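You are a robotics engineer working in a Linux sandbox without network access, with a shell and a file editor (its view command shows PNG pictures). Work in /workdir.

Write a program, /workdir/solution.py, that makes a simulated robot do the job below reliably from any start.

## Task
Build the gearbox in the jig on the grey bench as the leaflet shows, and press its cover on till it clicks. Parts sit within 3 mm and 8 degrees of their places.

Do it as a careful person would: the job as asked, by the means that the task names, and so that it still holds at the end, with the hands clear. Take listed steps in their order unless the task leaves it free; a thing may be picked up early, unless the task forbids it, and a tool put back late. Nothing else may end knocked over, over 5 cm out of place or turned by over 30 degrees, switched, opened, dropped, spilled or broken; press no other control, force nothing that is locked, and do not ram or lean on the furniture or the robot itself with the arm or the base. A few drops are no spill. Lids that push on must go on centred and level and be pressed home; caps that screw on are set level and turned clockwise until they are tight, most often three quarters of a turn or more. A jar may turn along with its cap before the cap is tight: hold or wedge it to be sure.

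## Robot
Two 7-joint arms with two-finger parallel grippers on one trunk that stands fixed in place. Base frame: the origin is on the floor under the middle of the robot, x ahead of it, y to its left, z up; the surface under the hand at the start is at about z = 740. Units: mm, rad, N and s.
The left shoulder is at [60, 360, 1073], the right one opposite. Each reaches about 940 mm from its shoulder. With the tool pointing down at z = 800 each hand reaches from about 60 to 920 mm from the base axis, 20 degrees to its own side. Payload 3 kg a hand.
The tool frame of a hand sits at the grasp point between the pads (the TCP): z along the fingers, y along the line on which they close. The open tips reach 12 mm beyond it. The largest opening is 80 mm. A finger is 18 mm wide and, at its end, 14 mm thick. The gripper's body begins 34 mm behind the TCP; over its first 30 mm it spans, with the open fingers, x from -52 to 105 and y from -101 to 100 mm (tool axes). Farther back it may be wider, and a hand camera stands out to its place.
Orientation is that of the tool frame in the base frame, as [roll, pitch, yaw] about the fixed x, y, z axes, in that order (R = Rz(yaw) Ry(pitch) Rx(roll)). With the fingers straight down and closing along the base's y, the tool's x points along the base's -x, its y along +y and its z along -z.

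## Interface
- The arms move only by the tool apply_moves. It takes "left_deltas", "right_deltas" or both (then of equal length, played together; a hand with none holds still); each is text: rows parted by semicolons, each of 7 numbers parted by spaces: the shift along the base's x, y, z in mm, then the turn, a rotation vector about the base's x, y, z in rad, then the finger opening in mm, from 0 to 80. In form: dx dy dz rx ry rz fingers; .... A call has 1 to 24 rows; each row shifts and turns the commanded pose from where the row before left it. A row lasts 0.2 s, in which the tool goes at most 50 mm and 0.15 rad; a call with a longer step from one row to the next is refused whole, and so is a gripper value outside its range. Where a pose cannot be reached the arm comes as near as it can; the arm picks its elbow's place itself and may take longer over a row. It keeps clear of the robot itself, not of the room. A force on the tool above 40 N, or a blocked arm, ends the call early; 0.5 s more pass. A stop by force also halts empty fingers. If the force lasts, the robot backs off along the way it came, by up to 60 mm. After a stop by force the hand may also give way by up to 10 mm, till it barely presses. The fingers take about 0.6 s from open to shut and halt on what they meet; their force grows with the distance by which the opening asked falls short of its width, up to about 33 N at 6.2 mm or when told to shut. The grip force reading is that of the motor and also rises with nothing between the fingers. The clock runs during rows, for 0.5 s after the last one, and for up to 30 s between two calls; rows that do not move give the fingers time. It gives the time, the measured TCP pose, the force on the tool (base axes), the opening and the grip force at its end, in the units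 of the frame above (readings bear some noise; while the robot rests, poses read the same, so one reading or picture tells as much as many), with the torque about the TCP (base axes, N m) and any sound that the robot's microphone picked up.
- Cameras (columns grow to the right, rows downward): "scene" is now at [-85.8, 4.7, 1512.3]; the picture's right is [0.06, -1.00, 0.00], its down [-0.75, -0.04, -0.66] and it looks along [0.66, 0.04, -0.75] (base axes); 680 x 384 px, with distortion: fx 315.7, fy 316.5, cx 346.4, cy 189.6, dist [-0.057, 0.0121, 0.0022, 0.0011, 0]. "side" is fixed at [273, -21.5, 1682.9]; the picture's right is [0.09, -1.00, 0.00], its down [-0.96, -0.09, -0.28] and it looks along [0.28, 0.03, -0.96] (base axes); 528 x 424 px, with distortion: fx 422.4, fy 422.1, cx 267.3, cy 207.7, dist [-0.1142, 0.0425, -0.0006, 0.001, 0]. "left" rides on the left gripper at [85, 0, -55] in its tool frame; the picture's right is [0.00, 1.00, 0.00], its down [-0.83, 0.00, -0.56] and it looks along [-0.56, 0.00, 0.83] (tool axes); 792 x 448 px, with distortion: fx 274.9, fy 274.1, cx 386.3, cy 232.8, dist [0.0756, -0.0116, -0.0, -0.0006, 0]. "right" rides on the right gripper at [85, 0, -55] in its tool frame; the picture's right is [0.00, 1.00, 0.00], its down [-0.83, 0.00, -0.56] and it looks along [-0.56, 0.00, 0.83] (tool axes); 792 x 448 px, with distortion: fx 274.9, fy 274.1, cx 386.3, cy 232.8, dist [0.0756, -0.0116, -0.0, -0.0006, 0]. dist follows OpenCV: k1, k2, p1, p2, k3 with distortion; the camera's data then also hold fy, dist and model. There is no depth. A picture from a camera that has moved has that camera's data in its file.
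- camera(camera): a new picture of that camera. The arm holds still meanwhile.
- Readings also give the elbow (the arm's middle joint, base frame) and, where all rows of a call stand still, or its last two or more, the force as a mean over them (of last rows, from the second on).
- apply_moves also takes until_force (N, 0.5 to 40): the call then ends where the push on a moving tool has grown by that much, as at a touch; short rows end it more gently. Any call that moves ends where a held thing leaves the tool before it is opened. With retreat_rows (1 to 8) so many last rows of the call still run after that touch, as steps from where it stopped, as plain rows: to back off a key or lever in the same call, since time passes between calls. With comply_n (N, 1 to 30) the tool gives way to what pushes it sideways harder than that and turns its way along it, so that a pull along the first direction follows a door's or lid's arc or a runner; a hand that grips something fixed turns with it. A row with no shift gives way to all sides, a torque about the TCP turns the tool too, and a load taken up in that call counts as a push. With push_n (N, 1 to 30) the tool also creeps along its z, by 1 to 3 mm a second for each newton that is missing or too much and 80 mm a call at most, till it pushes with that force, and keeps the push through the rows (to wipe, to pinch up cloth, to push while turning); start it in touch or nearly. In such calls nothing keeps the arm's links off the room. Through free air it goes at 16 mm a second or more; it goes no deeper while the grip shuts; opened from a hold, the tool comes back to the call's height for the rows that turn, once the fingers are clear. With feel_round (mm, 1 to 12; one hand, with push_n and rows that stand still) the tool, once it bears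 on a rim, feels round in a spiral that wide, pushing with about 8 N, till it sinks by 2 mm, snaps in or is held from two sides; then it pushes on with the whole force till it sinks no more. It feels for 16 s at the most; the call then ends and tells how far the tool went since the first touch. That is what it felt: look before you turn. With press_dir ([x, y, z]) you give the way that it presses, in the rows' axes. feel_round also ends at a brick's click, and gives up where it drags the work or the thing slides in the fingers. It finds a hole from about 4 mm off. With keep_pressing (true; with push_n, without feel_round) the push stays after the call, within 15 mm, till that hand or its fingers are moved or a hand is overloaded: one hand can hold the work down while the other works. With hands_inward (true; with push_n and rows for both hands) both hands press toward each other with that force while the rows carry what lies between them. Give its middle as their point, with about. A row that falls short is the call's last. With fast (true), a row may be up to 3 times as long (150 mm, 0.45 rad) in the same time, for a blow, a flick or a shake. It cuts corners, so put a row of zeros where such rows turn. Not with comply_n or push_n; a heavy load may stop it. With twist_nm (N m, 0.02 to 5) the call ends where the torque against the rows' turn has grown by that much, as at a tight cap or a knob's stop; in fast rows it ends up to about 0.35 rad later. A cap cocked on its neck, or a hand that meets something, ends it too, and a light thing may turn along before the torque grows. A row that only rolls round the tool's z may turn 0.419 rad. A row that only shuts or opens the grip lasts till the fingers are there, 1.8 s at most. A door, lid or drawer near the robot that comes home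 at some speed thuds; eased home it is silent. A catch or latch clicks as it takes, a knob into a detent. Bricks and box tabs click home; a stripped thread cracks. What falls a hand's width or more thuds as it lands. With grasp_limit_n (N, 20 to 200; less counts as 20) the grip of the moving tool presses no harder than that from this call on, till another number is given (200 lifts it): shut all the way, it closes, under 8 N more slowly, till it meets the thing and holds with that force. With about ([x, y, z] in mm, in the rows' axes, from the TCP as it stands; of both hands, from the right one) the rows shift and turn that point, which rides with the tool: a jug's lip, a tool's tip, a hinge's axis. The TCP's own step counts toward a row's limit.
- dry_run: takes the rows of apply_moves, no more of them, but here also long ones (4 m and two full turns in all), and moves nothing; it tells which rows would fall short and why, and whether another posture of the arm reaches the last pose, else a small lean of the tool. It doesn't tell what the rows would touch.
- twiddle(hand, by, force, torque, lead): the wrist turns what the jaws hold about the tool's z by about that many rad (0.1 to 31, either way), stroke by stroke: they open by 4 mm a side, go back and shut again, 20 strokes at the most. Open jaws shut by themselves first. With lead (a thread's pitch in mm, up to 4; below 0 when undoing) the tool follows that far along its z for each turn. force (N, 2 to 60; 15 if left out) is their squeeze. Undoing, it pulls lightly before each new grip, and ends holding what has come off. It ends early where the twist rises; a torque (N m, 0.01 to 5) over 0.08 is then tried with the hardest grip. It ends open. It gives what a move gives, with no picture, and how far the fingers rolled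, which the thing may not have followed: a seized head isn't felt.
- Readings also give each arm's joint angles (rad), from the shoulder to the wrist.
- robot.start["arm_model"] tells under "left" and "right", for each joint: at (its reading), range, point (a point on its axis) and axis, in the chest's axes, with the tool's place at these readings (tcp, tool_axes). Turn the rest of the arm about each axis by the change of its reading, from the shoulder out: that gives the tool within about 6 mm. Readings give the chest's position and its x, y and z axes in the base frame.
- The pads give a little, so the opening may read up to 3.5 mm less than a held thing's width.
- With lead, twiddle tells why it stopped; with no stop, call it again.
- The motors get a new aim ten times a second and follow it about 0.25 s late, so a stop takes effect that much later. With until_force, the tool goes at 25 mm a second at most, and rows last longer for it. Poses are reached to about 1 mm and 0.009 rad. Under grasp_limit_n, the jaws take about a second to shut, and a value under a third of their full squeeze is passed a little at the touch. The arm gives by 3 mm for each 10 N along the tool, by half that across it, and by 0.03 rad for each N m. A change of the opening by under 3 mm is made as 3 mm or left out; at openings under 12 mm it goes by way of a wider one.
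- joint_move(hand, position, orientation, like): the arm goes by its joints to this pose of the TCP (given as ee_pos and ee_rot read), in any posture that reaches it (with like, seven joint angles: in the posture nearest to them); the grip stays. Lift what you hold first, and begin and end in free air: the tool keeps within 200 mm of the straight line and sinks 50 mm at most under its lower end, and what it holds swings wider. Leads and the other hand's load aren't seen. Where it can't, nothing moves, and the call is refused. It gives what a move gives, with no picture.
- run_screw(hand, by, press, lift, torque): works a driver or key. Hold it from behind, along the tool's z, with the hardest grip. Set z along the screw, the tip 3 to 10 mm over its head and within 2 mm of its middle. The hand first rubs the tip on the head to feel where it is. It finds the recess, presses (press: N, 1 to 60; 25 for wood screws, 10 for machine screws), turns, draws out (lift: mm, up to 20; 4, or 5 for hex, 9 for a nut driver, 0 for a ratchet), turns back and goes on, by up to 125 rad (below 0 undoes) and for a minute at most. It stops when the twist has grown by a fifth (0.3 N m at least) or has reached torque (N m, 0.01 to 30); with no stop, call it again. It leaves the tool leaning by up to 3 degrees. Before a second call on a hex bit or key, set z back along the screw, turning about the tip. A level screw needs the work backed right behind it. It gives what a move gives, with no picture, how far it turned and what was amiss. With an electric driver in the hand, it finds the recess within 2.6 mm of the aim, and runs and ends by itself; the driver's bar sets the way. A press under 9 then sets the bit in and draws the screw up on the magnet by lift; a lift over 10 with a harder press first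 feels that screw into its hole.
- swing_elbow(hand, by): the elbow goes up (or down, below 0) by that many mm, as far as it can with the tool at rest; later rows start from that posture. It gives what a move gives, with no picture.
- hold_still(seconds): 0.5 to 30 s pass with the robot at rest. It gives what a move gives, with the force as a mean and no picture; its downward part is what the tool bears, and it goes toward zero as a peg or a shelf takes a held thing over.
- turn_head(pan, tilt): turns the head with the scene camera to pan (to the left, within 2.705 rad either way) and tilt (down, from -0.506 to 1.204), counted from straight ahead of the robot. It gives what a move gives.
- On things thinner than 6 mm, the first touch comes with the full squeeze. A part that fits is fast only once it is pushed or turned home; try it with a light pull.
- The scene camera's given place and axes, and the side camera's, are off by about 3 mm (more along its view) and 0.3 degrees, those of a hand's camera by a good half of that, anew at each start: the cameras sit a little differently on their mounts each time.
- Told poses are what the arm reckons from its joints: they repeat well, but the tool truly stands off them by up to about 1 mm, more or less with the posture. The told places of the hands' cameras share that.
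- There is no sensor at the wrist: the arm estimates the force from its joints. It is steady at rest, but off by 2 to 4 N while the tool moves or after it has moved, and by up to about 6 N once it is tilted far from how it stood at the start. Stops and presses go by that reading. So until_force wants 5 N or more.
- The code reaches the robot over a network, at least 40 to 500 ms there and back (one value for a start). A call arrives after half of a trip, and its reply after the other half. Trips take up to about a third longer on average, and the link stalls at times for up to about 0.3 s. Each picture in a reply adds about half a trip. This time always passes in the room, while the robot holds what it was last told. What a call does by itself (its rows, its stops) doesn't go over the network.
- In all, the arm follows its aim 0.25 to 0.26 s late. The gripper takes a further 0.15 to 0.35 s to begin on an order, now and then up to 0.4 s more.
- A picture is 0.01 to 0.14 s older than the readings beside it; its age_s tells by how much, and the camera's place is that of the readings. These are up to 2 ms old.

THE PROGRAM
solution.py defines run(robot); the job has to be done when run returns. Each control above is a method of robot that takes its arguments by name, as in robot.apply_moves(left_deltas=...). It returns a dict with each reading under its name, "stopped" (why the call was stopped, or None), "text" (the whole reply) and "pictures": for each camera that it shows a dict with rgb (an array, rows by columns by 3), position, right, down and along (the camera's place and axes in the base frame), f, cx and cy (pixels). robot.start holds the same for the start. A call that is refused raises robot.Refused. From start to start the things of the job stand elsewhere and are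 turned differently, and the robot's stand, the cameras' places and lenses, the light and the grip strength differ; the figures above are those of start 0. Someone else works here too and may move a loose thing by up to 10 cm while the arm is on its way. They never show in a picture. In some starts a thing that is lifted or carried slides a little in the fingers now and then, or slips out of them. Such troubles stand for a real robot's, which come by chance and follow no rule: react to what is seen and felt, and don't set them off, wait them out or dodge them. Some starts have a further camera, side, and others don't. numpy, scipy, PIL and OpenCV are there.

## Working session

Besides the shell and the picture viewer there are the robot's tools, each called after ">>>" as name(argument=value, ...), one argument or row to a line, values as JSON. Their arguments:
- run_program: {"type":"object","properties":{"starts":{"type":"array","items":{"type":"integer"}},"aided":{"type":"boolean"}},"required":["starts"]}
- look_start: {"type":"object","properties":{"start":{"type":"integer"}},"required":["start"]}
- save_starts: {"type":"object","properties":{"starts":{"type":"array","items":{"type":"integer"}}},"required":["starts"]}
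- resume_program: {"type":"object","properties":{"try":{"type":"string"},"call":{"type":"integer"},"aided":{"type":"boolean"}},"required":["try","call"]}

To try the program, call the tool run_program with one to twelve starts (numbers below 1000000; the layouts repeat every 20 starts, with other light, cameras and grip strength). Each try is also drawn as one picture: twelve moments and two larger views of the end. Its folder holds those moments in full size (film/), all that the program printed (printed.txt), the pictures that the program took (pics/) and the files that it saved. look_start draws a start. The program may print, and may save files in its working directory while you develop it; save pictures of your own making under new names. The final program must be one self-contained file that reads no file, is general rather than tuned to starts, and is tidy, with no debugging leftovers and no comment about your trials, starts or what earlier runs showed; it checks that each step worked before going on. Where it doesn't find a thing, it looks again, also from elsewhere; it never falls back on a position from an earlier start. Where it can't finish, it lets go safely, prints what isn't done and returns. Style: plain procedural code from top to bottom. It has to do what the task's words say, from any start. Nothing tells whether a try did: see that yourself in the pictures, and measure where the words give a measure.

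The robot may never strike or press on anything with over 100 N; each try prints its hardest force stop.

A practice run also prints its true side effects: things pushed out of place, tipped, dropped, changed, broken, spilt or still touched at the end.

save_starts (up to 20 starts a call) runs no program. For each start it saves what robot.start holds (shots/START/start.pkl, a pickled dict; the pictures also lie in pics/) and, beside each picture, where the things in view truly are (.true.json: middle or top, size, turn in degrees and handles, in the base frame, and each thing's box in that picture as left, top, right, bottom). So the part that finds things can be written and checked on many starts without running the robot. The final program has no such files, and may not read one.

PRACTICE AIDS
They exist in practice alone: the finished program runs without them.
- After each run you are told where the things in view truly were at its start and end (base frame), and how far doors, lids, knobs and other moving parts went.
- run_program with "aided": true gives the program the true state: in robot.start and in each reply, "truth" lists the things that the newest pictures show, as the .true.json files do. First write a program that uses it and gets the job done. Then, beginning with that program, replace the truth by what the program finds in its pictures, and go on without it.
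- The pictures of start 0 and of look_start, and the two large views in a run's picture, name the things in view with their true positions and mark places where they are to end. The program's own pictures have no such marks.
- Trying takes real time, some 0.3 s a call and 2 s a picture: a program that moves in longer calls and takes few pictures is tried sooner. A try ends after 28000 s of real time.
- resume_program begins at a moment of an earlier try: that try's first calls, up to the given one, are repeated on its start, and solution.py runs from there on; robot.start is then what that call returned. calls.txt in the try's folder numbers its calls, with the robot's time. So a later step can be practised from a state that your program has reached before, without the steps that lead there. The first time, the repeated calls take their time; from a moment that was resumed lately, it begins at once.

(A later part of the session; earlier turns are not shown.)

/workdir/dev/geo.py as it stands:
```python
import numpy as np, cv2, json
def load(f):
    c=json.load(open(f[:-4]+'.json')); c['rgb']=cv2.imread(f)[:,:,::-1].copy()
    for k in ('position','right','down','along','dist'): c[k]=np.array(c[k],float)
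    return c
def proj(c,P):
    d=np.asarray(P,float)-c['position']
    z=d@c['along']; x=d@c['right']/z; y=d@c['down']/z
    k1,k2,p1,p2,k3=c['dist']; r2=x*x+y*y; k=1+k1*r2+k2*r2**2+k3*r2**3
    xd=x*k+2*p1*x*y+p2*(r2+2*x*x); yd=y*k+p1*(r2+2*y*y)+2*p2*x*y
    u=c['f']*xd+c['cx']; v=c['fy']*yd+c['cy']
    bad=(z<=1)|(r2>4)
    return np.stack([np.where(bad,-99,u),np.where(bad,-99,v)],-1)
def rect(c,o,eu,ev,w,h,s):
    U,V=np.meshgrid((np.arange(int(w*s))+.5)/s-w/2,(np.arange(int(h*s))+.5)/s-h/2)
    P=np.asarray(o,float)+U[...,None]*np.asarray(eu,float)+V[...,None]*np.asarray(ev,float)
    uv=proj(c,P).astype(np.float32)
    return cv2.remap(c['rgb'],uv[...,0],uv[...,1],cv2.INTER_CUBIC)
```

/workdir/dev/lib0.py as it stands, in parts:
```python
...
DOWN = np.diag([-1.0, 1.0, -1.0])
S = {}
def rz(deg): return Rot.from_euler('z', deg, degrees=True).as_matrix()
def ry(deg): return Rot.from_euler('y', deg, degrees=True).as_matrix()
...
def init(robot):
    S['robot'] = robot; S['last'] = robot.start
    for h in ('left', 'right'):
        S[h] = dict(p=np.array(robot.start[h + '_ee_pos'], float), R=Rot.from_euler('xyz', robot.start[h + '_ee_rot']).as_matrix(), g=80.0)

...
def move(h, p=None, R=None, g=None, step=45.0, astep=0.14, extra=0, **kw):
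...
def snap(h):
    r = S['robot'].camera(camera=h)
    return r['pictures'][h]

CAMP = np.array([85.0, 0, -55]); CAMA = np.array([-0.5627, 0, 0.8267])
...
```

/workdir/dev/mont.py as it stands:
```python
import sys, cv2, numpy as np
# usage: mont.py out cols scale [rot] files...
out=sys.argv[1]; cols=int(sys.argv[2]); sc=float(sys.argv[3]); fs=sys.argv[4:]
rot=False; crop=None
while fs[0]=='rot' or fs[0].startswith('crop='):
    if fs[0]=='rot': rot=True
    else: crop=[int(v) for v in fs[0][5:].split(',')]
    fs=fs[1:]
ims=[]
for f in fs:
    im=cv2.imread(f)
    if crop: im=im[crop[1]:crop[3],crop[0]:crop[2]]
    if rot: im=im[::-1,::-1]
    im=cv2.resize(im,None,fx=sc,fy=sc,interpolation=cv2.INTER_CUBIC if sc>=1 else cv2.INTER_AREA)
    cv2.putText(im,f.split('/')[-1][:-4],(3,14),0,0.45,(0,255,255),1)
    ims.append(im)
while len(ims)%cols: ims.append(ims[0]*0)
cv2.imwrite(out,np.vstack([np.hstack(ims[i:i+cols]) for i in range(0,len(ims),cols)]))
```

View /tmp/a.png

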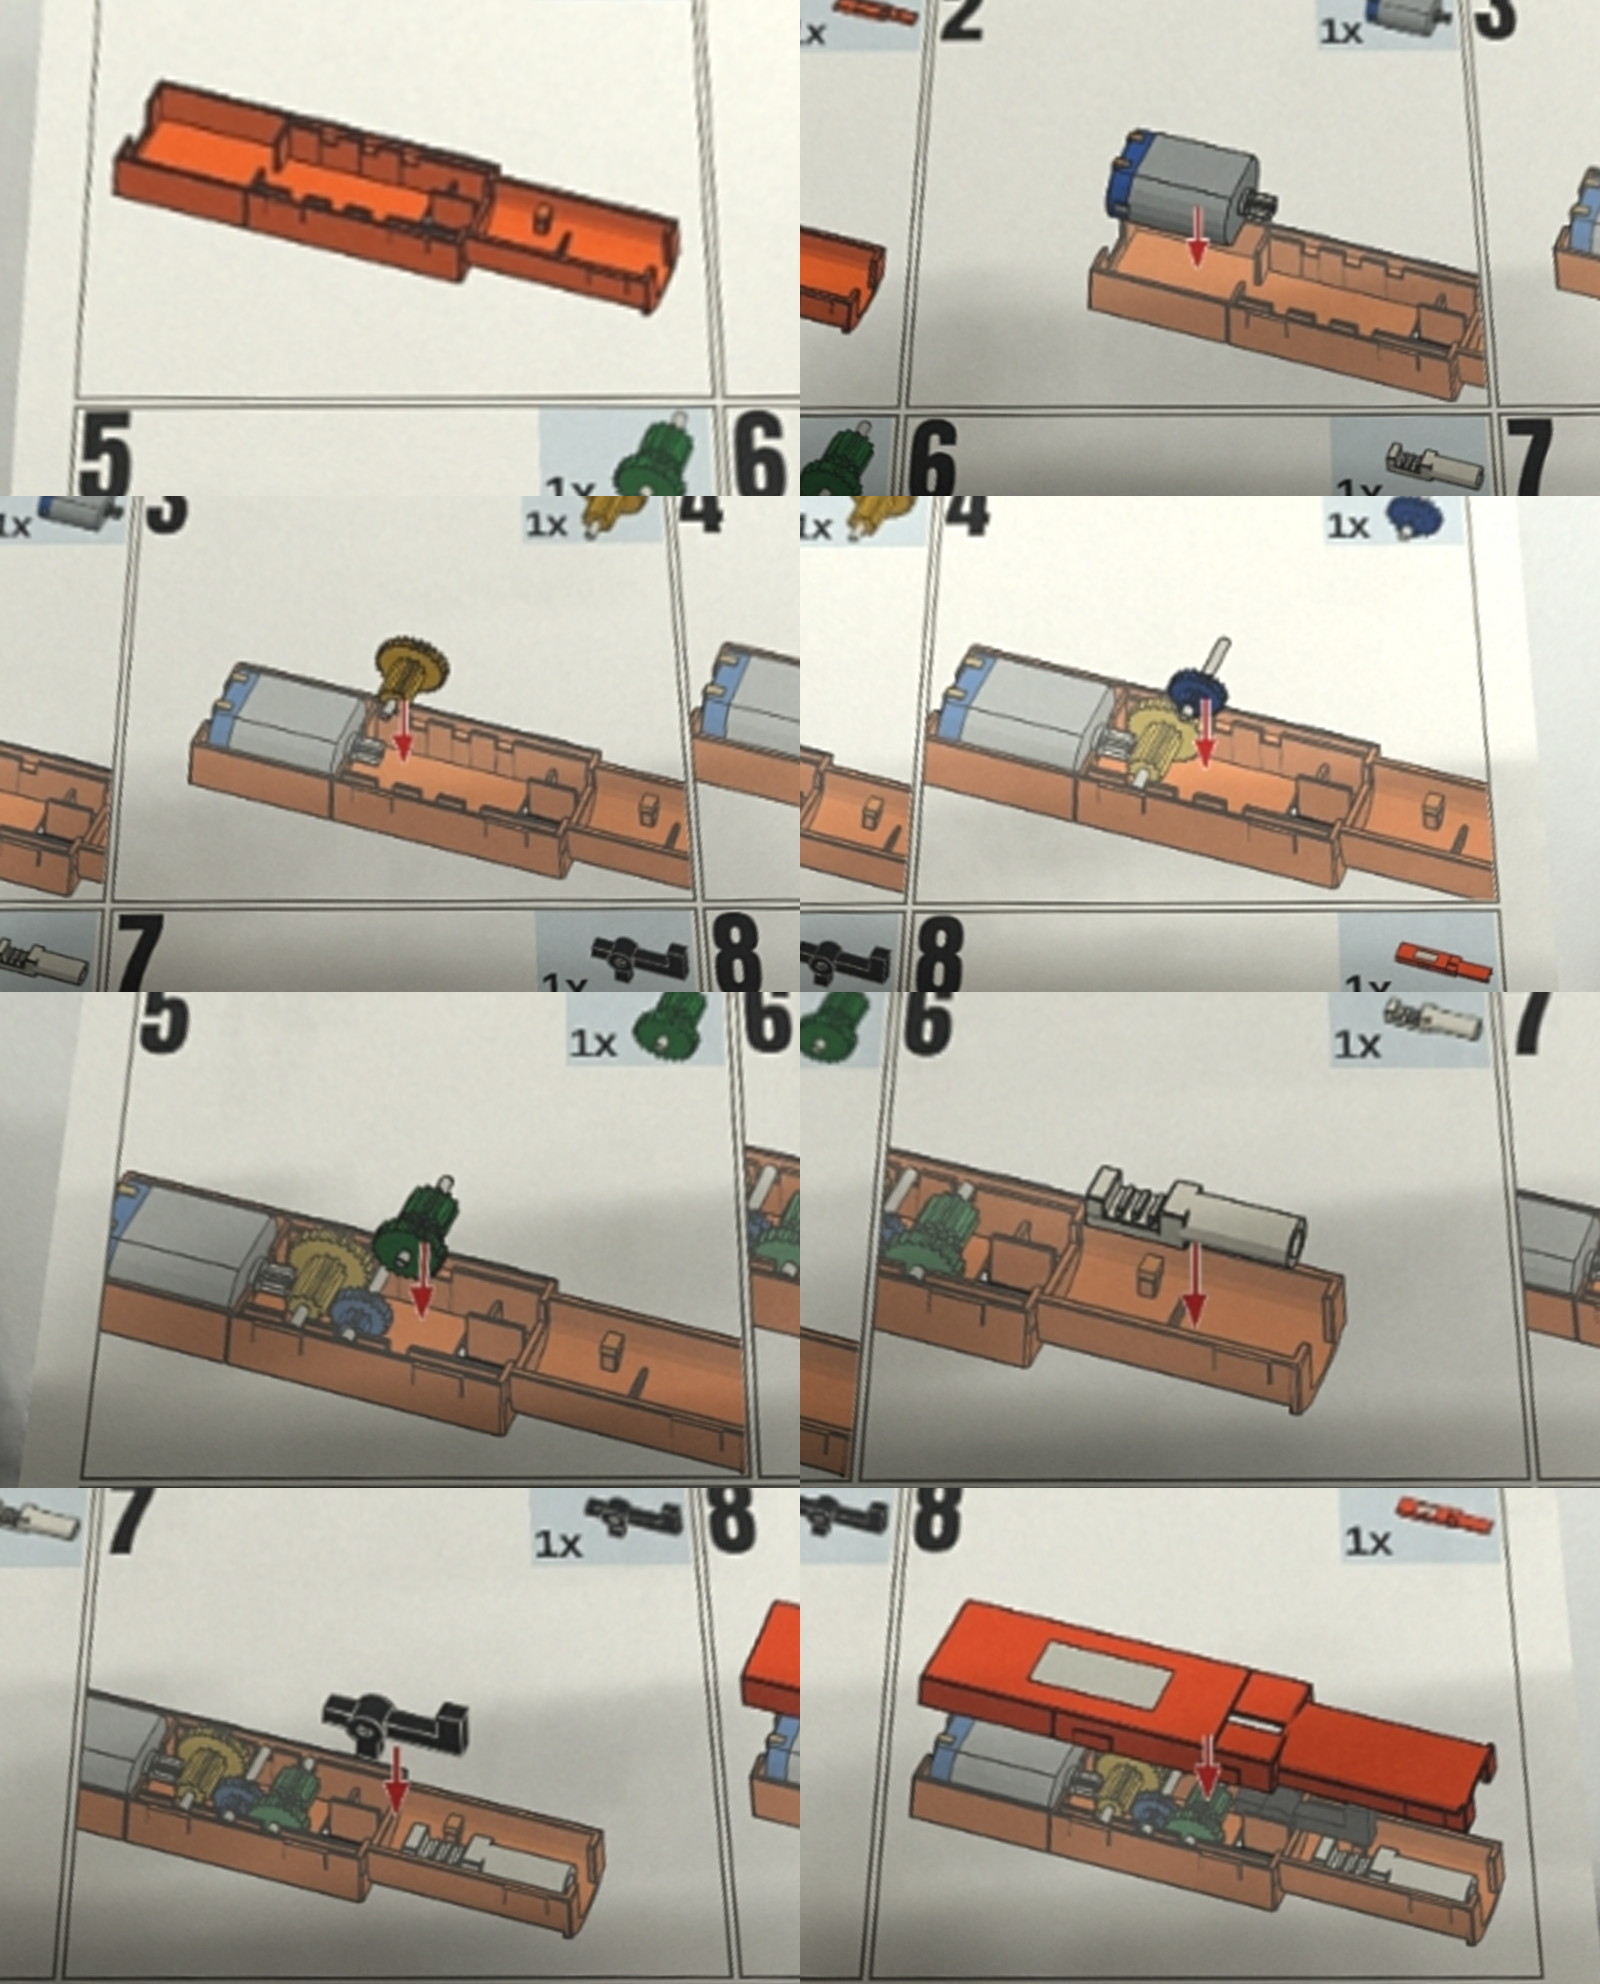

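```bash
cd /workdir/runs/004_start19/pics; python3 /workdir/dev/mont.py /tmp/a.png 1 2.2 rot crop=36,60,756,330 030_right.png 038_right.png 043_right.png
```

```text
(no output)
```

View /tmp/a.png

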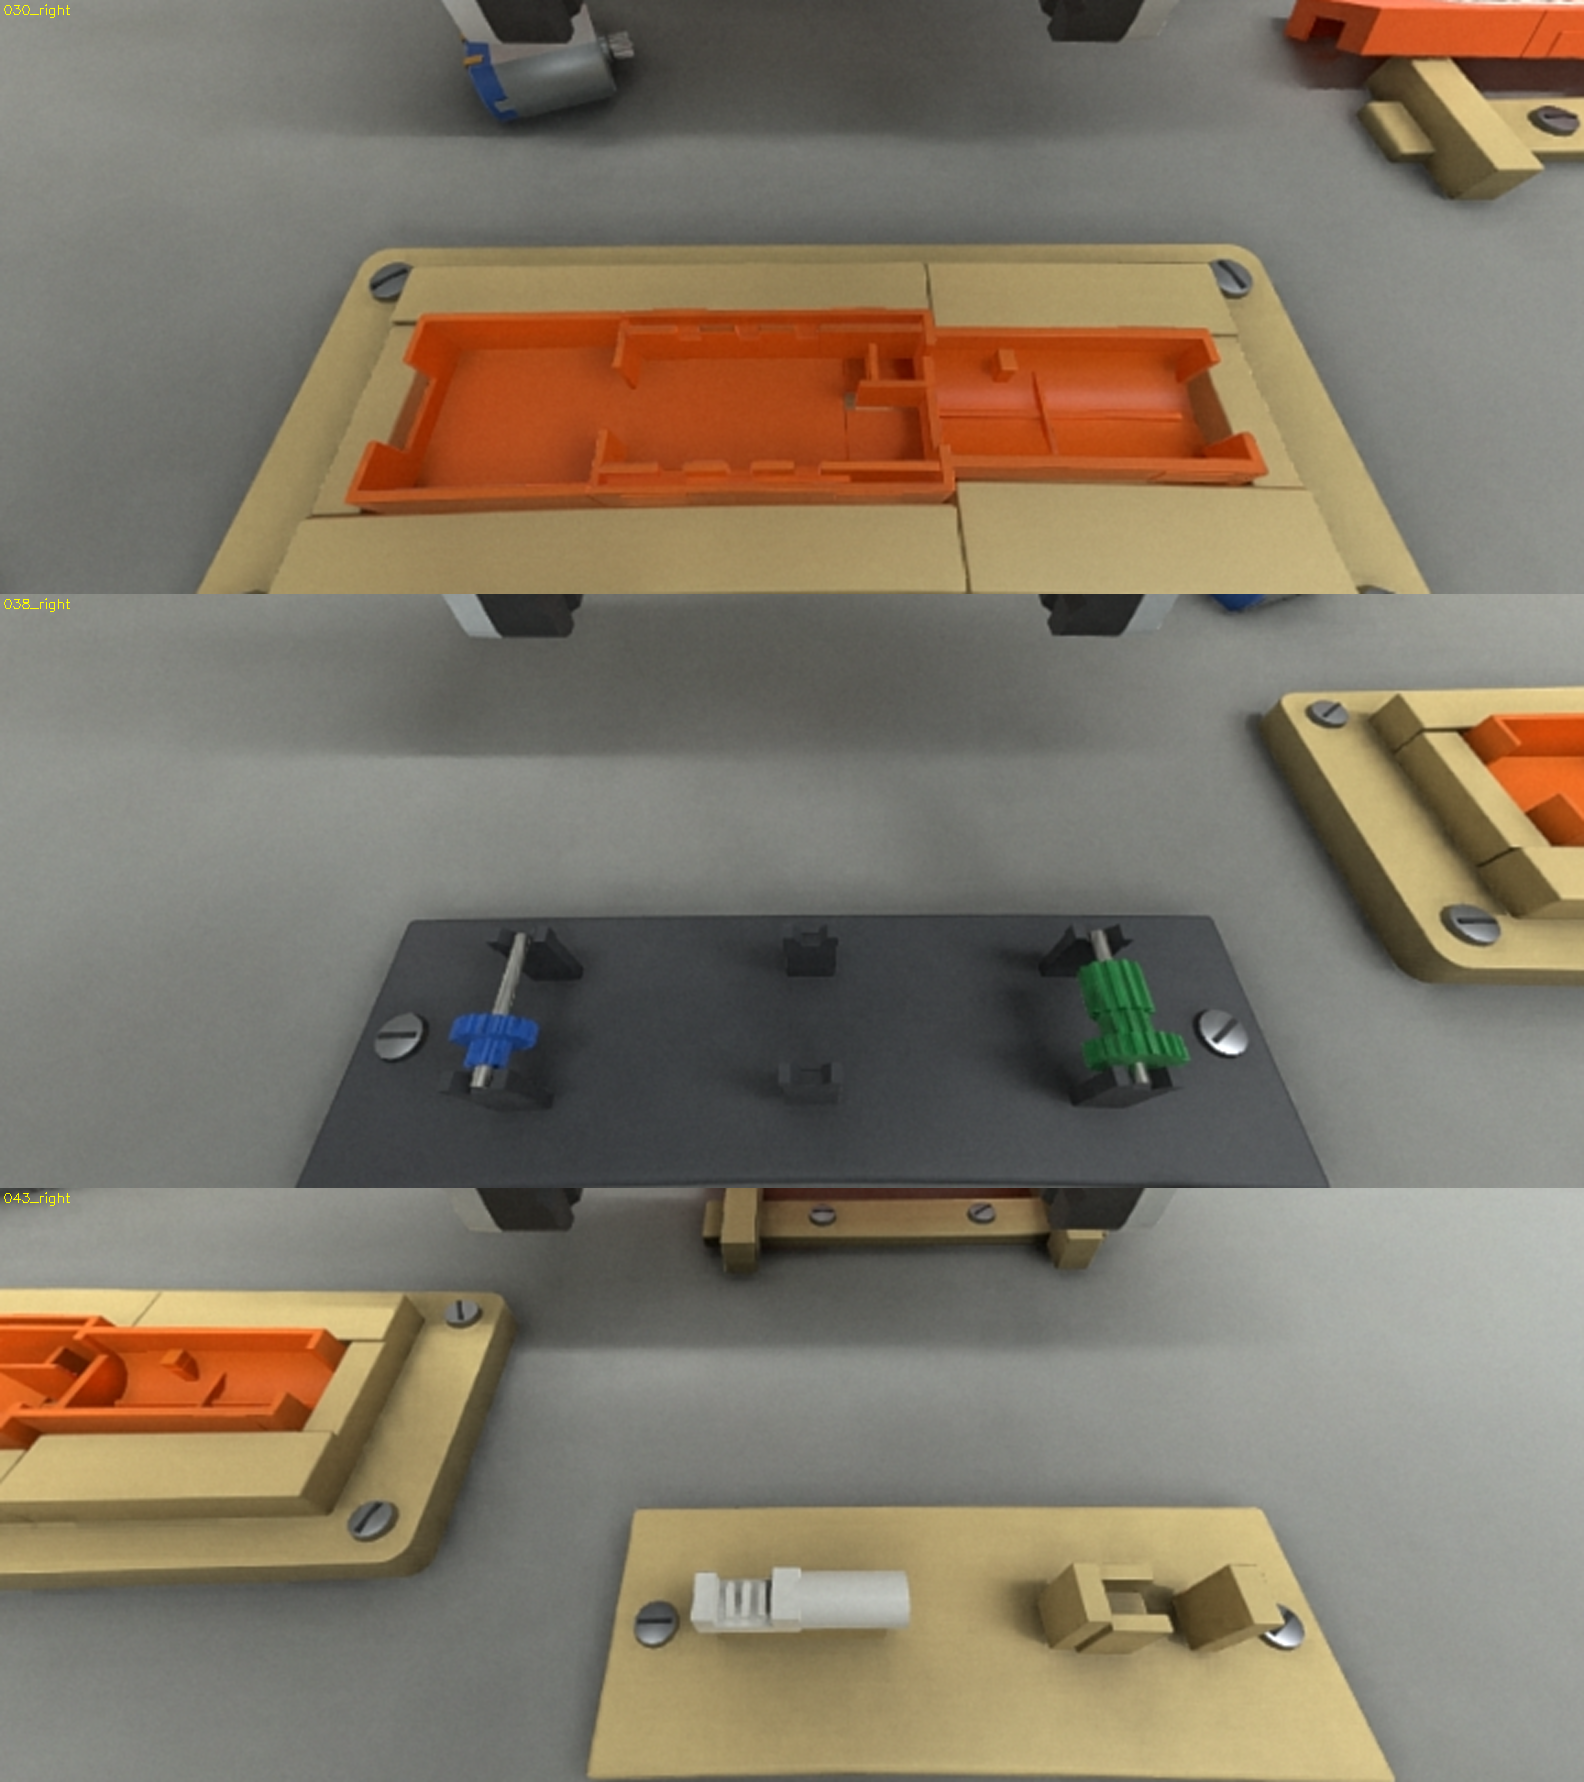

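View /workdir/runs/004_start19/film.png

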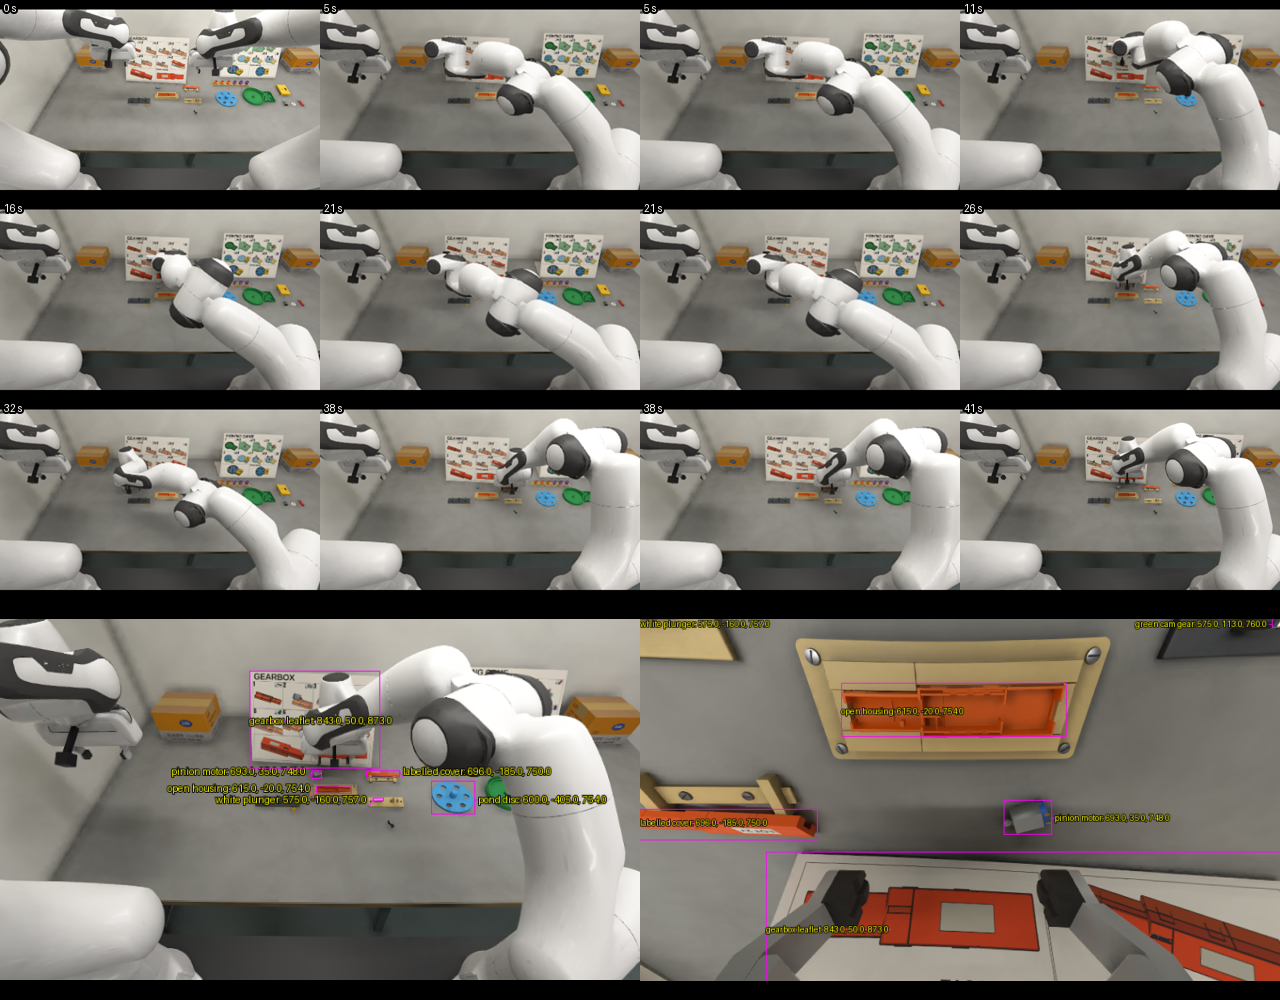

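```bash
cd /workdir; python3 - <<'E'
import cv2, numpy as np
for s in range(20):
    o=[]
    for c in ('left','right'):
        im=cv2.imread(f'shots/{s}/pics/000_{c}.png'); g=cv2.cvtColor(im,6).astype(np.float32)
        a=np.hypot(cv2.Sobel(g,5,1,0),cv2.Sobel(g,5,0,1)); gb=cv2.GaussianBlur(g,(0,0),2); b=np.hypot(cv2.Sobel(gb,5,1,0),cv2.Sobel(gb,5,0,1))
        m=b>np.percentile(b,99.3)
        p=im[5:40,380:460].reshape(-1,3)
        o.append('%s sharp %.2f noise %.1f bg %s'%(c,np.percentile(a[m]/b[m],80),np.median(np.abs(g-cv2.medianBlur(g,5))[:60])*1.5,np.median(p,0)[::-1].astype(int)))
    print(s,' | '.join(o))
E
```

```text
0 left sharp 2.16 noise 1.5 bg [172 168 161] | right sharp 2.74 noise 1.5 bg [186 174 165]
1 left sharp 2.79 noise 1.5 bg [125 124 119] | right sharp 2.24 noise 0.0 bg [142 132 120]
2 left sharp 2.82 noise 1.5 bg [124 123 115] | right sharp 2.52 noise 1.5 bg [157 154 145]
3 left sharp 2.57 noise 1.5 bg [123 125 124] | right sharp 2.66 noise 1.5 bg [148 150 148]
4 left sharp 3.06 noise 1.5 bg [120 119 116] | right sharp 2.81 noise 0.0 bg [112 108 102]
5 left sharp 2.70 noise 1.5 bg [162 156 146] | right sharp 2.25 noise 1.5 bg [150 155 153]
6 left sharp 2.85 noise 0.0 bg [127 129 127] | right sharp 2.67 noise 1.5 bg [123 128 127]
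7 left sharp 2.24 noise 0.0 bg [129 130 127] | right sharp 2.49 noise 0.0 bg [134 129 123]
8 left sharp 2.83 noise 1.5 bg [126 130 126] | right sharp 2.76 noise 1.5 bg [153 151 141]
9 left sharp 2.98 noise 1.5 bg [132 130 123] | right sharp 2.33 noise 1.5 bg [127 126 118]
10 left sharp 2.50 noise 1.5 bg [118 119 120] | right sharp 2.95 noise 1.5 bg [159 159 158]
11 left sharp 2.70 noise 0.0 bg [151 150 148] | right sharp 2.65 noise 1.5 bg [145 150 149]
12 left sharp 2.78 noise 1.5 bg [104 104  98] | right sharp 2.06 noise 1.5 bg [140 139 134]
13 left sharp 2.19 noise 1.5 bg [158 156 154] | right sharp 3.20 noise 0.0 bg [153 153 150]
14 left sharp 2.85 noise 1.5 bg [124 115 103] | right sharp 3.21 noise 1.5 bg [140 138 130]
15 left sharp 2.78 noise 1.5 bg [155 155 150] | right sharp 3.26 noise 1.5 bg [166 167 163]
16 left sharp 2.74 noise 1.5 bg [130 135 133] | right sharp 3.04 noise 1.5 bg [125 128 125]
17 left sharp 2.28 noise 0.0 bg [165 162 148] | right sharp 2.09 noise 1.5 bg [129 131 123]
18 left sharp 2.21 noise 1.5 bg [143 146 141] | right sharp 2.00 noise 1.5 bg [163 166 163]
19 left sharp 3.06 noise 1.5 bg [134 136 130] | right sharp 2.84 noise 1.5 bg [165 169 164]
```

```bash
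cd /workdir; cat >> dev/lib0.py <<'E'

def peek(h, target, yaw, tilt, height, ray):
    R = rz(yaw) @ ry(-tilt) @ DOWN
    cam = np.array(target, float) + rz(yaw) @ np.array([-height * np.tan(np.radians(ray)), 0, height])
    move(h, cam - R @ CAMP, R)
    return snap(h)

def truth(name):
    for r in (S['last'], S['robot'].start):
        for t in r.get('truth', []) if isinstance(r.get('truth'), list) else r['truth']['things']:
            if name in t['name']: return t
E
cat dev/lib0.py > solution.py; cat >> solution.py <<'E'

def run(robot):
    init(robot)
    print(type(robot.start['truth']), str(robot.start['truth'])[:300])
    r = move('left', [400, 550, 1050])
    for name, c, y0 in (('lever', [513, -240, 746], 118), ('motor', [515, 97, 748], -17)):
        move('right', [c[0], c[1], 850], DOWN)
        yaws = sorted(((y0 + 45 * k + 100) % 360) - 100 for k in range(8))
        move('right', [c[0], c[1], 850], rz(yaws[0]) @ DOWN)
        for yaw in yaws:
            if yaw > 200: continue
            peek('right', c, yaw, 15, 55, 58)
            if (yaw - y0) % 90 == 0:
                peek('right', c, yaw, 15, 55, 18)
        move('right', [c[0], c[1], 850], rz(100) @ DOWN)
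        move('right', [c[0], c[1], 850], DOWN)
E
```

```text
(no output)
```

>>> run_program(
  starts=[14],
  aided=true,
)

```text
start 14: the program ran to its end; ended at 55 s after 45 calls; force stops 2, the hardest at 40 N; side effects: none; picture: runs/005_start14/film.png
truly, at the start (base frame, mm): pinion motor middle [515.0, 97.0, 748.0], turned -17.0 degrees; yellow crown gear middle [548.0, -153.0, 746.0], turned 128.0 degrees; blue spur gear middle [575.0, 197.0, 760.0], turned -90.0 degrees; green cam gear middle [575.0, 113.0, 760.0], turned -90.0 degrees; white plunger middle [575.0, -160.0, 757.0], turned 90.0 degrees; black lever middle [513.0, -240.0, 747.0], turned 118.0 degrees; labelled cover middle [675.0, -185.0, 754.0], turned -90.0 degrees; orange fish middle [730.0, -360.0, 759.0], turned -140.0 degrees; open housing middle [615.0, -20.0, 754.0], turned -90.0 degrees; pond disc middle [600.0, -405.0, 754.0], turned -90.0 degrees; orange fish middle [730.0, -404.0, 759.0], turned -90.0 degrees; gearbox leaflet middle [854.0, -62.0, 873.0], turned -78.0 degrees; orange fish middle [730.0, -448.0, 759.0], turned -40.0 degrees; purple fish middle [730.0, -492.0, 759.0], turned -115.0 degrees
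truly, at the end (base frame, mm): pinion motor middle [515.0, 97.0, 748.0], turned -17.0 degrees; yellow crown gear middle [548.0, -153.0, 746.0], turned 128.0 degrees; blue spur gear middle [575.0, 197.0, 760.0], turned -90.0 degrees; green cam gear middle [576.0, 93.0, 750.0], turned -26.0 degrees; white plunger middle [577.0, -159.0, 757.0], turned 91.0 degrees; black lever middle [513.0, -240.0, 747.0], turned 118.0 degrees; labelled cover middle [675.0, -185.0, 754.0], turned -90.0 degrees; open housing middle [615.0, -20.0, 754.0], turned -90.0 degrees; gearbox leaflet middle [854.0, -62.0, 873.0], turned -78.0 degrees
<class 'list'> [{'name': 'pinion motor', 'centre': [515.0, 97.0, 748.0], 'size': [32.0, 20.0, 15.0], 'yaw': -17.0, 'tilt': 0, 'foot_top_z': [740.0, 755.0]}, {'name': 'yellow crown gear', 'centre': [548.0, -153.0, 746.0], 'size': [13.0, 20.0, 13.0], 'yaw': 128.0, 'tilt': 3, 'foot_top_z': [739.0, 754.0]}, {'name': '
short [0.99383528 1.74642737 4.02630161] angles: [0.984, 0.77, -0.182, 1.742, -0.175, 0.728, 2.066]
right_elbow: [226.0, -136.1, 1243.1]
right joints allow a turn about the tool's z of: [0.524, -6.109]
chest position: [-0.1, -0.2, 1073.0]
chest axes: [[1.0, 0.0, 0.0], [0.0, 1.0, 0.0001], [0.0, -0.0001, 1.0]]
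head pan, tilt: [-0.098, 0.838]
short [-1.05678417 -1.36736695 -4.17369839] t angles: [0.932, 0.738, -0.143, 1.876, -0.36, 0.44, 1.443]
right_elbow: [231.8, -147.9, 1252.0]
right joints allow a turn about the tool's z of: [1.396, -5.411]
chest position: [-0.1, 0.1, 1073.0]
chest axes: [[1.0, 0.0, 0.0], [0.0, 1.0, -0.0001], [0.0, 0.0001, 1.0]]
head pan, tilt: [-0.098, 0.838]
stopped stopped in row 2 (right hand): the force on the tool passed its limit at 40 N (the readings are from after the stop); the commanded pose is now the measured one
short [-29.53947405   8.34186954  -2.27369839] 073.0]
chest axes: [[1.0, 0.0, 0.0], [0.0, 1.0, 0.0], [0.0, 0.0, 1.0]]
head pan, tilt: [-0.098, 0.838]
stops so far: 1, the hardest at 40 N
stopped in row 2 (right hand): the force on the tool passed its limit at 40 N (the readings are from after the stop); the commanded pose is now the measured one
stopped stopped in row 2 (right hand): the force on the tool passed its limit at 40 N (the readings are from after the stop); the commanded pose is now the measured one
short [-16.34186954 -59.53947405   0.22630161] 073.0]
chest axes: [[1.0, 0.0, 0.0], [0.0, 1.0, 0.0], [0.0, 0.0, 1.0]]
head pan, tilt: [-0.098, 0.838]
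stops so far: 2, the hardest at 40 N
stopped in row 2 (right hand): the force on the tool passed its limit at 40 N (the readings are from after the stop); the commanded pose is now the measured one
```

```bash
cd /workdir; cat >> dev/geo.py <<'E'
def look(c,target,w,h,s):
    """Virtual view centred on target, s px/mm at the target's distance, world-up upward."""
    t=np.asarray(target,float); d=t-c['position']; d/=np.linalg.norm(d)
    r=np.cross(d,[0,0,1.]); r/=np.linalg.norm(r); dn=np.cross(d,r)
    return rect(c,t,r,dn,w,h,s),r,dn
def sheet(ims,cols,out,labels=None):
    ims=[np.ascontiguousarray(i[:,:,::-1]) for i in ims]
    if labels:
        for i,l in zip(ims,labels): cv2.putText(i,str(l),(3,14),0,0.45,(0,255,255),1)
    while len(ims)%cols: ims.append(ims[0]*0)
    cv2.imwrite(out,np.vstack([np.hstack(ims[i:i+cols]) for i in range(0,len(ims),cols)]))
def gam(im,g): return (255*(im/255.)**g).astype(np.uint8)
E
cat > /tmp/r.py <<'E'
import sys; sys.path.insert(0,'/workdir/dev')
from geo import *
import glob
fs=sorted(glob.glob('runs/005_start14/pics/0*_right.png'))[1:]
print(len(fs))
cs=[load(f) for f in fs]
t=[513,-240,747]
ims=[];L=[]
for f,c in zip(fs,cs):
    if np.linalg.norm(c['position']-t)<130:
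        ims.append(gam(look(c,t,36,26,11)[0],.6)); L.append(f[-13:-10]+str(np.round(c['position']-t)))
sheet(ims,4,'/tmp/a.png',L)
E
python3 /tmp/r.py
```

```text
18
```

View /tmp/a.png

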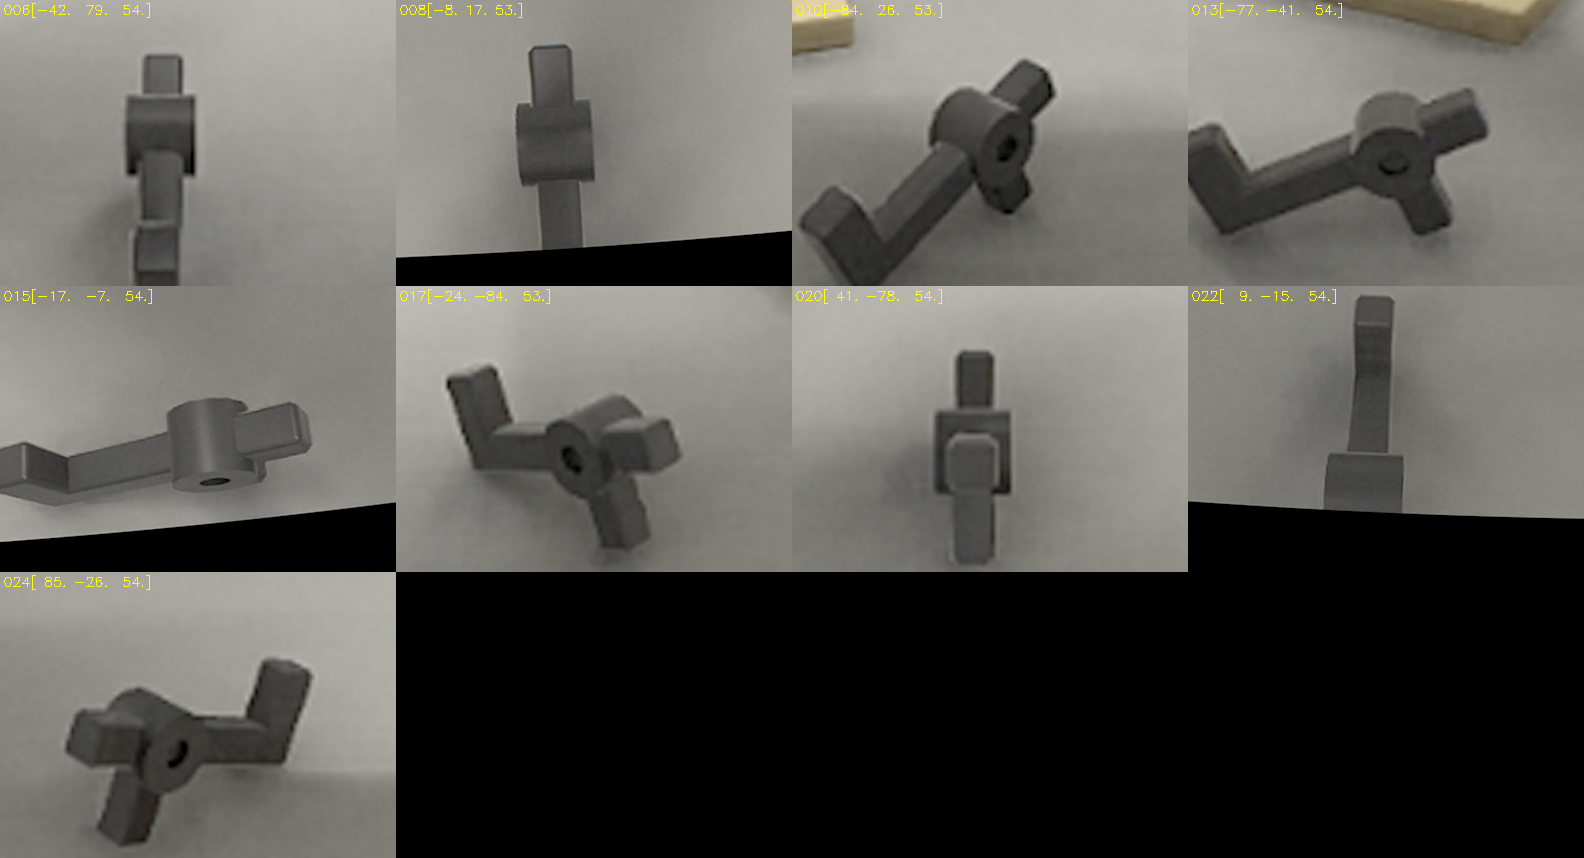

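```bash
cd /workdir; cat dev/lib0.py > solution.py; cat >> solution.py <<'E'

def run(robot):
    init(robot)
    r = move('left', [400, 550, 1050])
    def pk(c, yaw, ray):
        peek('right', c, yaw, 12, 826 - c[2], ray)
    move('right', [615, -20, 850], DOWN)
    for y in (15, -20, -55):
        pk([615, y, 758], 0, 14)
    pk([615, -10, 758], 0, 50)
    pk([575, -175, 758], 0, 14); pk([575, -175, 758], 0, 55)
    pk([518, -28, 748], 33, 14); pk([518, -28, 748], 33, 55)
    for y in (197, 113):
        pk([575, y, 760], 0, 14)
    pk([649, 150, 745], 0, 14); pk([649, 150, 745], 37, 55)
    for yaw in (90,):
        pk([649, 150, 745], yaw, 55)
        pk([575, 197, 760], yaw, 14); pk([575, 197, 760], yaw, 55)
        pk([575, 113, 760], yaw, 14); pk([575, 113, 760], yaw, 55)
        pk([615, 0, 758], yaw, 14); pk([615, -40, 758], yaw, 14); pk([615, -40, 758], yaw, 50)
        pk([575, -175, 758], yaw, 55)
    pk([518, -28, 748], 123, 14); pk([518, -28, 748], 123, 55)
    pk([518, -28, 748], 168, 55)
    for yaw in (180,):
        pk([575, -175, 758], yaw, 55)
        pk([615, -40, 758], yaw, 14); pk([615, -20, 758], yaw, 45)
    move('right', [615, -20, 850], rz(90) @ DOWN)
    move('right', [615, -20, 850], DOWN)
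    pk([676, -181, 756], 0, 14); pk([676, -181, 756], 0, 60)
    pk([615, -40, 758], -80, 50)
    pk([575, -175, 758], -80, 55)
    pk([518, -28, 748], -57, 55)
E
```

```text
(no output)
```

>>> run_program(
  starts=[15],
  aided=true,
)

```text
start 15: the program ran to its end; ended at 66 s after 68 calls; force stops 0; side effects: none; picture: runs/006_start15/film.png
truly, at the start (base frame, mm): pinion motor middle [518.0, -28.0, 748.0], turned 33.0 degrees; yellow crown gear middle [649.0, 150.0, 745.0], turned 37.0 degrees; blue spur gear middle [575.0, 197.0, 760.0], turned -90.0 degrees; green cam gear middle [575.0, 113.0, 760.0], turned -90.0 degrees; white plunger middle [575.0, -160.0, 757.0], turned 90.0 degrees; black lever middle [543.0, -69.0, 747.0], turned -176.0 degrees; labelled cover middle [676.0, -181.0, 754.0], turned -93.0 degrees; pond disc middle [600.0, -405.0, 754.0], turned -90.0 degrees; orange fish middle [730.0, -360.0, 759.0], turned -140.0 degrees; orange fish middle [730.0, -404.0, 759.0], turned -90.0 degrees; orange fish middle [730.0, -448.0, 759.0], turned -40.0 degrees; purple fish middle [730.0, -492.0, 759.0], turned -115.0 degrees; purple fish middle [730.0, -536.0, 759.0], turned -65.0 degrees; open housing middle [615.0, -20.0, 754.0], turned -90.0 degrees; gearbox leaflet middle [850.0, -94.0, 873.0], turned -87.0 degrees; purple fish middle [730.0, -580.0, 759.0], turned -15.0 degrees
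truly, at the end (base frame, mm): pinion motor middle [518.0, -28.0, 748.0], turned 33.0 degrees; yellow crown gear middle [649.0, 150.0, 745.0], turned 37.0 degrees; blue spur gear middle [575.0, 197.0, 760.0], turned -90.0 degrees; green cam gear middle [575.0, 113.0, 760.0], turned -90.0 degrees; white plunger middle [575.0, -160.0, 757.0], turned 90.0 degrees; black lever middle [543.0, -69.0, 747.0], turned -176.0 degrees; labelled cover middle [676.0, -181.0, 754.0], turned -93.0 degrees; open housing middle [615.0, -20.0, 754.0], turned -90.0 degrees; gearbox leaflet middle [850.0, -94.0, 873.0], turned -87.0 degrees; pond disc middle [600.0, -405.0, 754.0], turned -90.0 degrees; orange fish middle [730.0, -360.0, 759.0], turned -140.0 degrees; orange fish middle [730.0, -404.0, 759.0], turned -90.0 degrees
short [-3.48212083 -1.9        -0.07437568] proached as far as the arm can: row 2 (row 2: the arm is stretched; short by 3.0 mm and 0.0 rad)
right joints allow a turn about the tool's z of: [1.396, -4.363]
chest position: [-0.1, 0.2, 1072.9]
chest axes: [[1.0, 0.0, 0.0001], [0.0, 1.0, 0.0], [-0.0001, 0.0, 1.0]]
head pan, tilt: [-0.005, 0.833]
```

```bash
cd /workdir; cat > /tmp/r.py <<'E'
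import sys; sys.path.insert(0,'/workdir/dev')
from geo import *
import glob
fs=sorted(glob.glob('runs/006_start15/pics/0*_right.png'))[1:]
cs=[load(f) for f in fs]
print([f[-13:-10] for f in fs])
ims=[];L=[]
for t,idx,s in (([649,150,745],(10,11,12),14),([575,197,760],(8,13,14),14),([575,113,760],(9,15,16),14),([518,-28,748],(6,7,21,22,23,32),9),([575,-160,757],(4,5,20,24,31),9)):
  for i in idx:
    c=cs[i]
    ims.append(gam(look(c,t,392/s,308/s,s)[0],.7)[:307,:391]); L.append(fs[i][-13:-10]+str(np.round(c['position']-t)))
sheet(ims,4,'/tmp/a.png',L)
E
python3 /tmp/r.py
```

```text
['005', '007', '009', '011', '014', '016', '018', '021', '023', '025', '028', '030', '032', '035', '037', '039', '041', '044', '046', '048', '050', '053', '055', '057', '060', '062', '064', '070', '072', '074', '077', '079']Traceback (most recent call last):
  File "/tmp/r.py", line 10, in <module>
    c=cs[i]
      ~~^^^
IndexError: list index out of range
```

View /tmp/a.png

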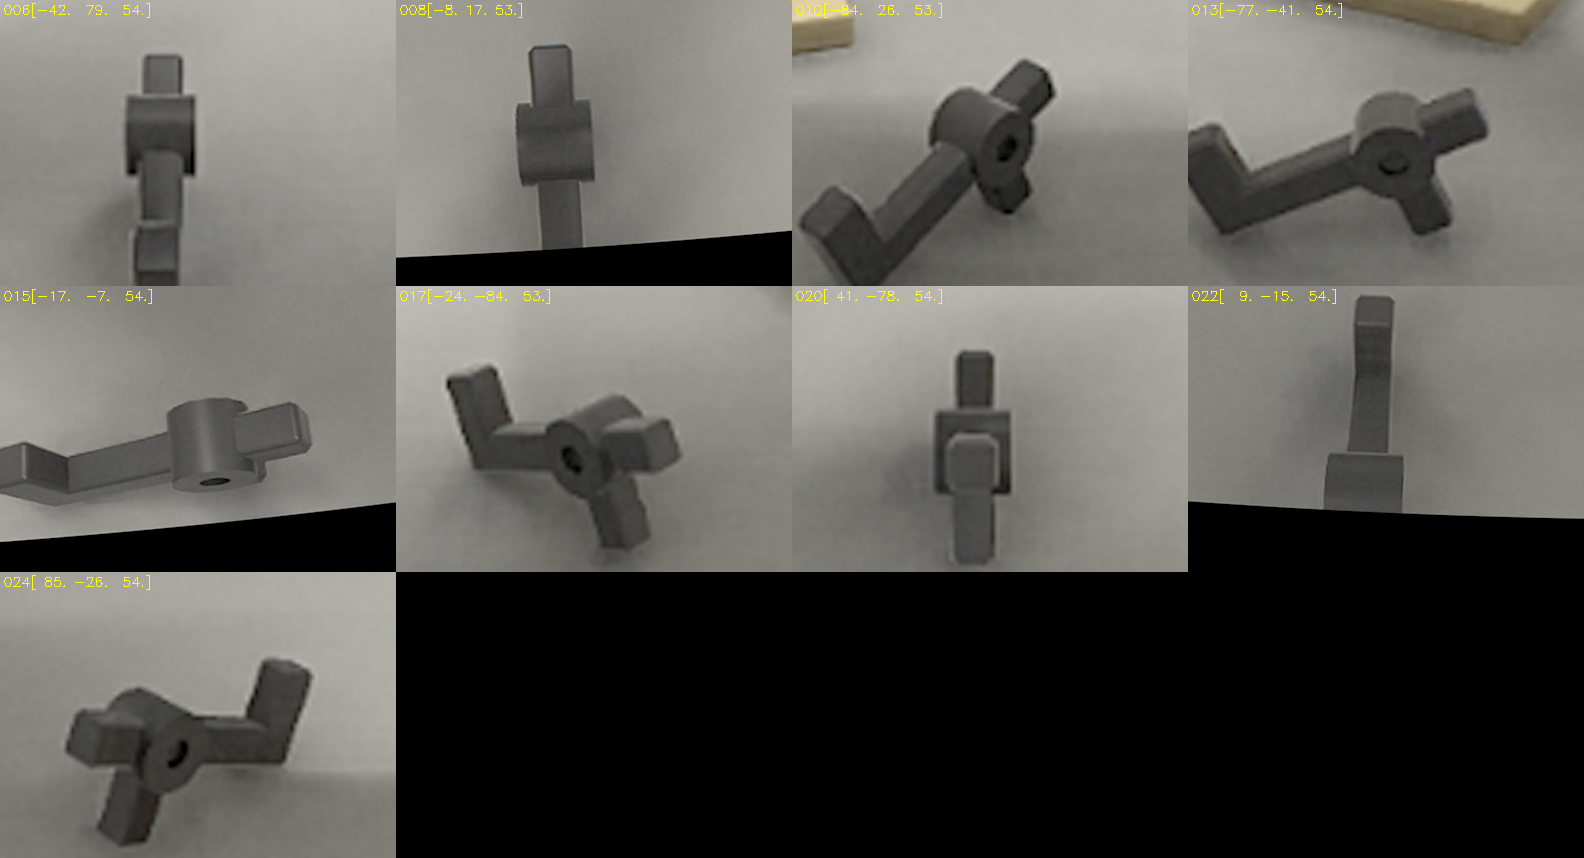

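```bash
cd /workdir; sed -i 's/(6,7,21,22,23,32)/(6,7,21,22,23,31)/; s/(4,5,20,24,31)/(4,5,20,24,30)/' /tmp/r.py; python3 /tmp/r.py >/dev/null
```

```text
(no output)
```

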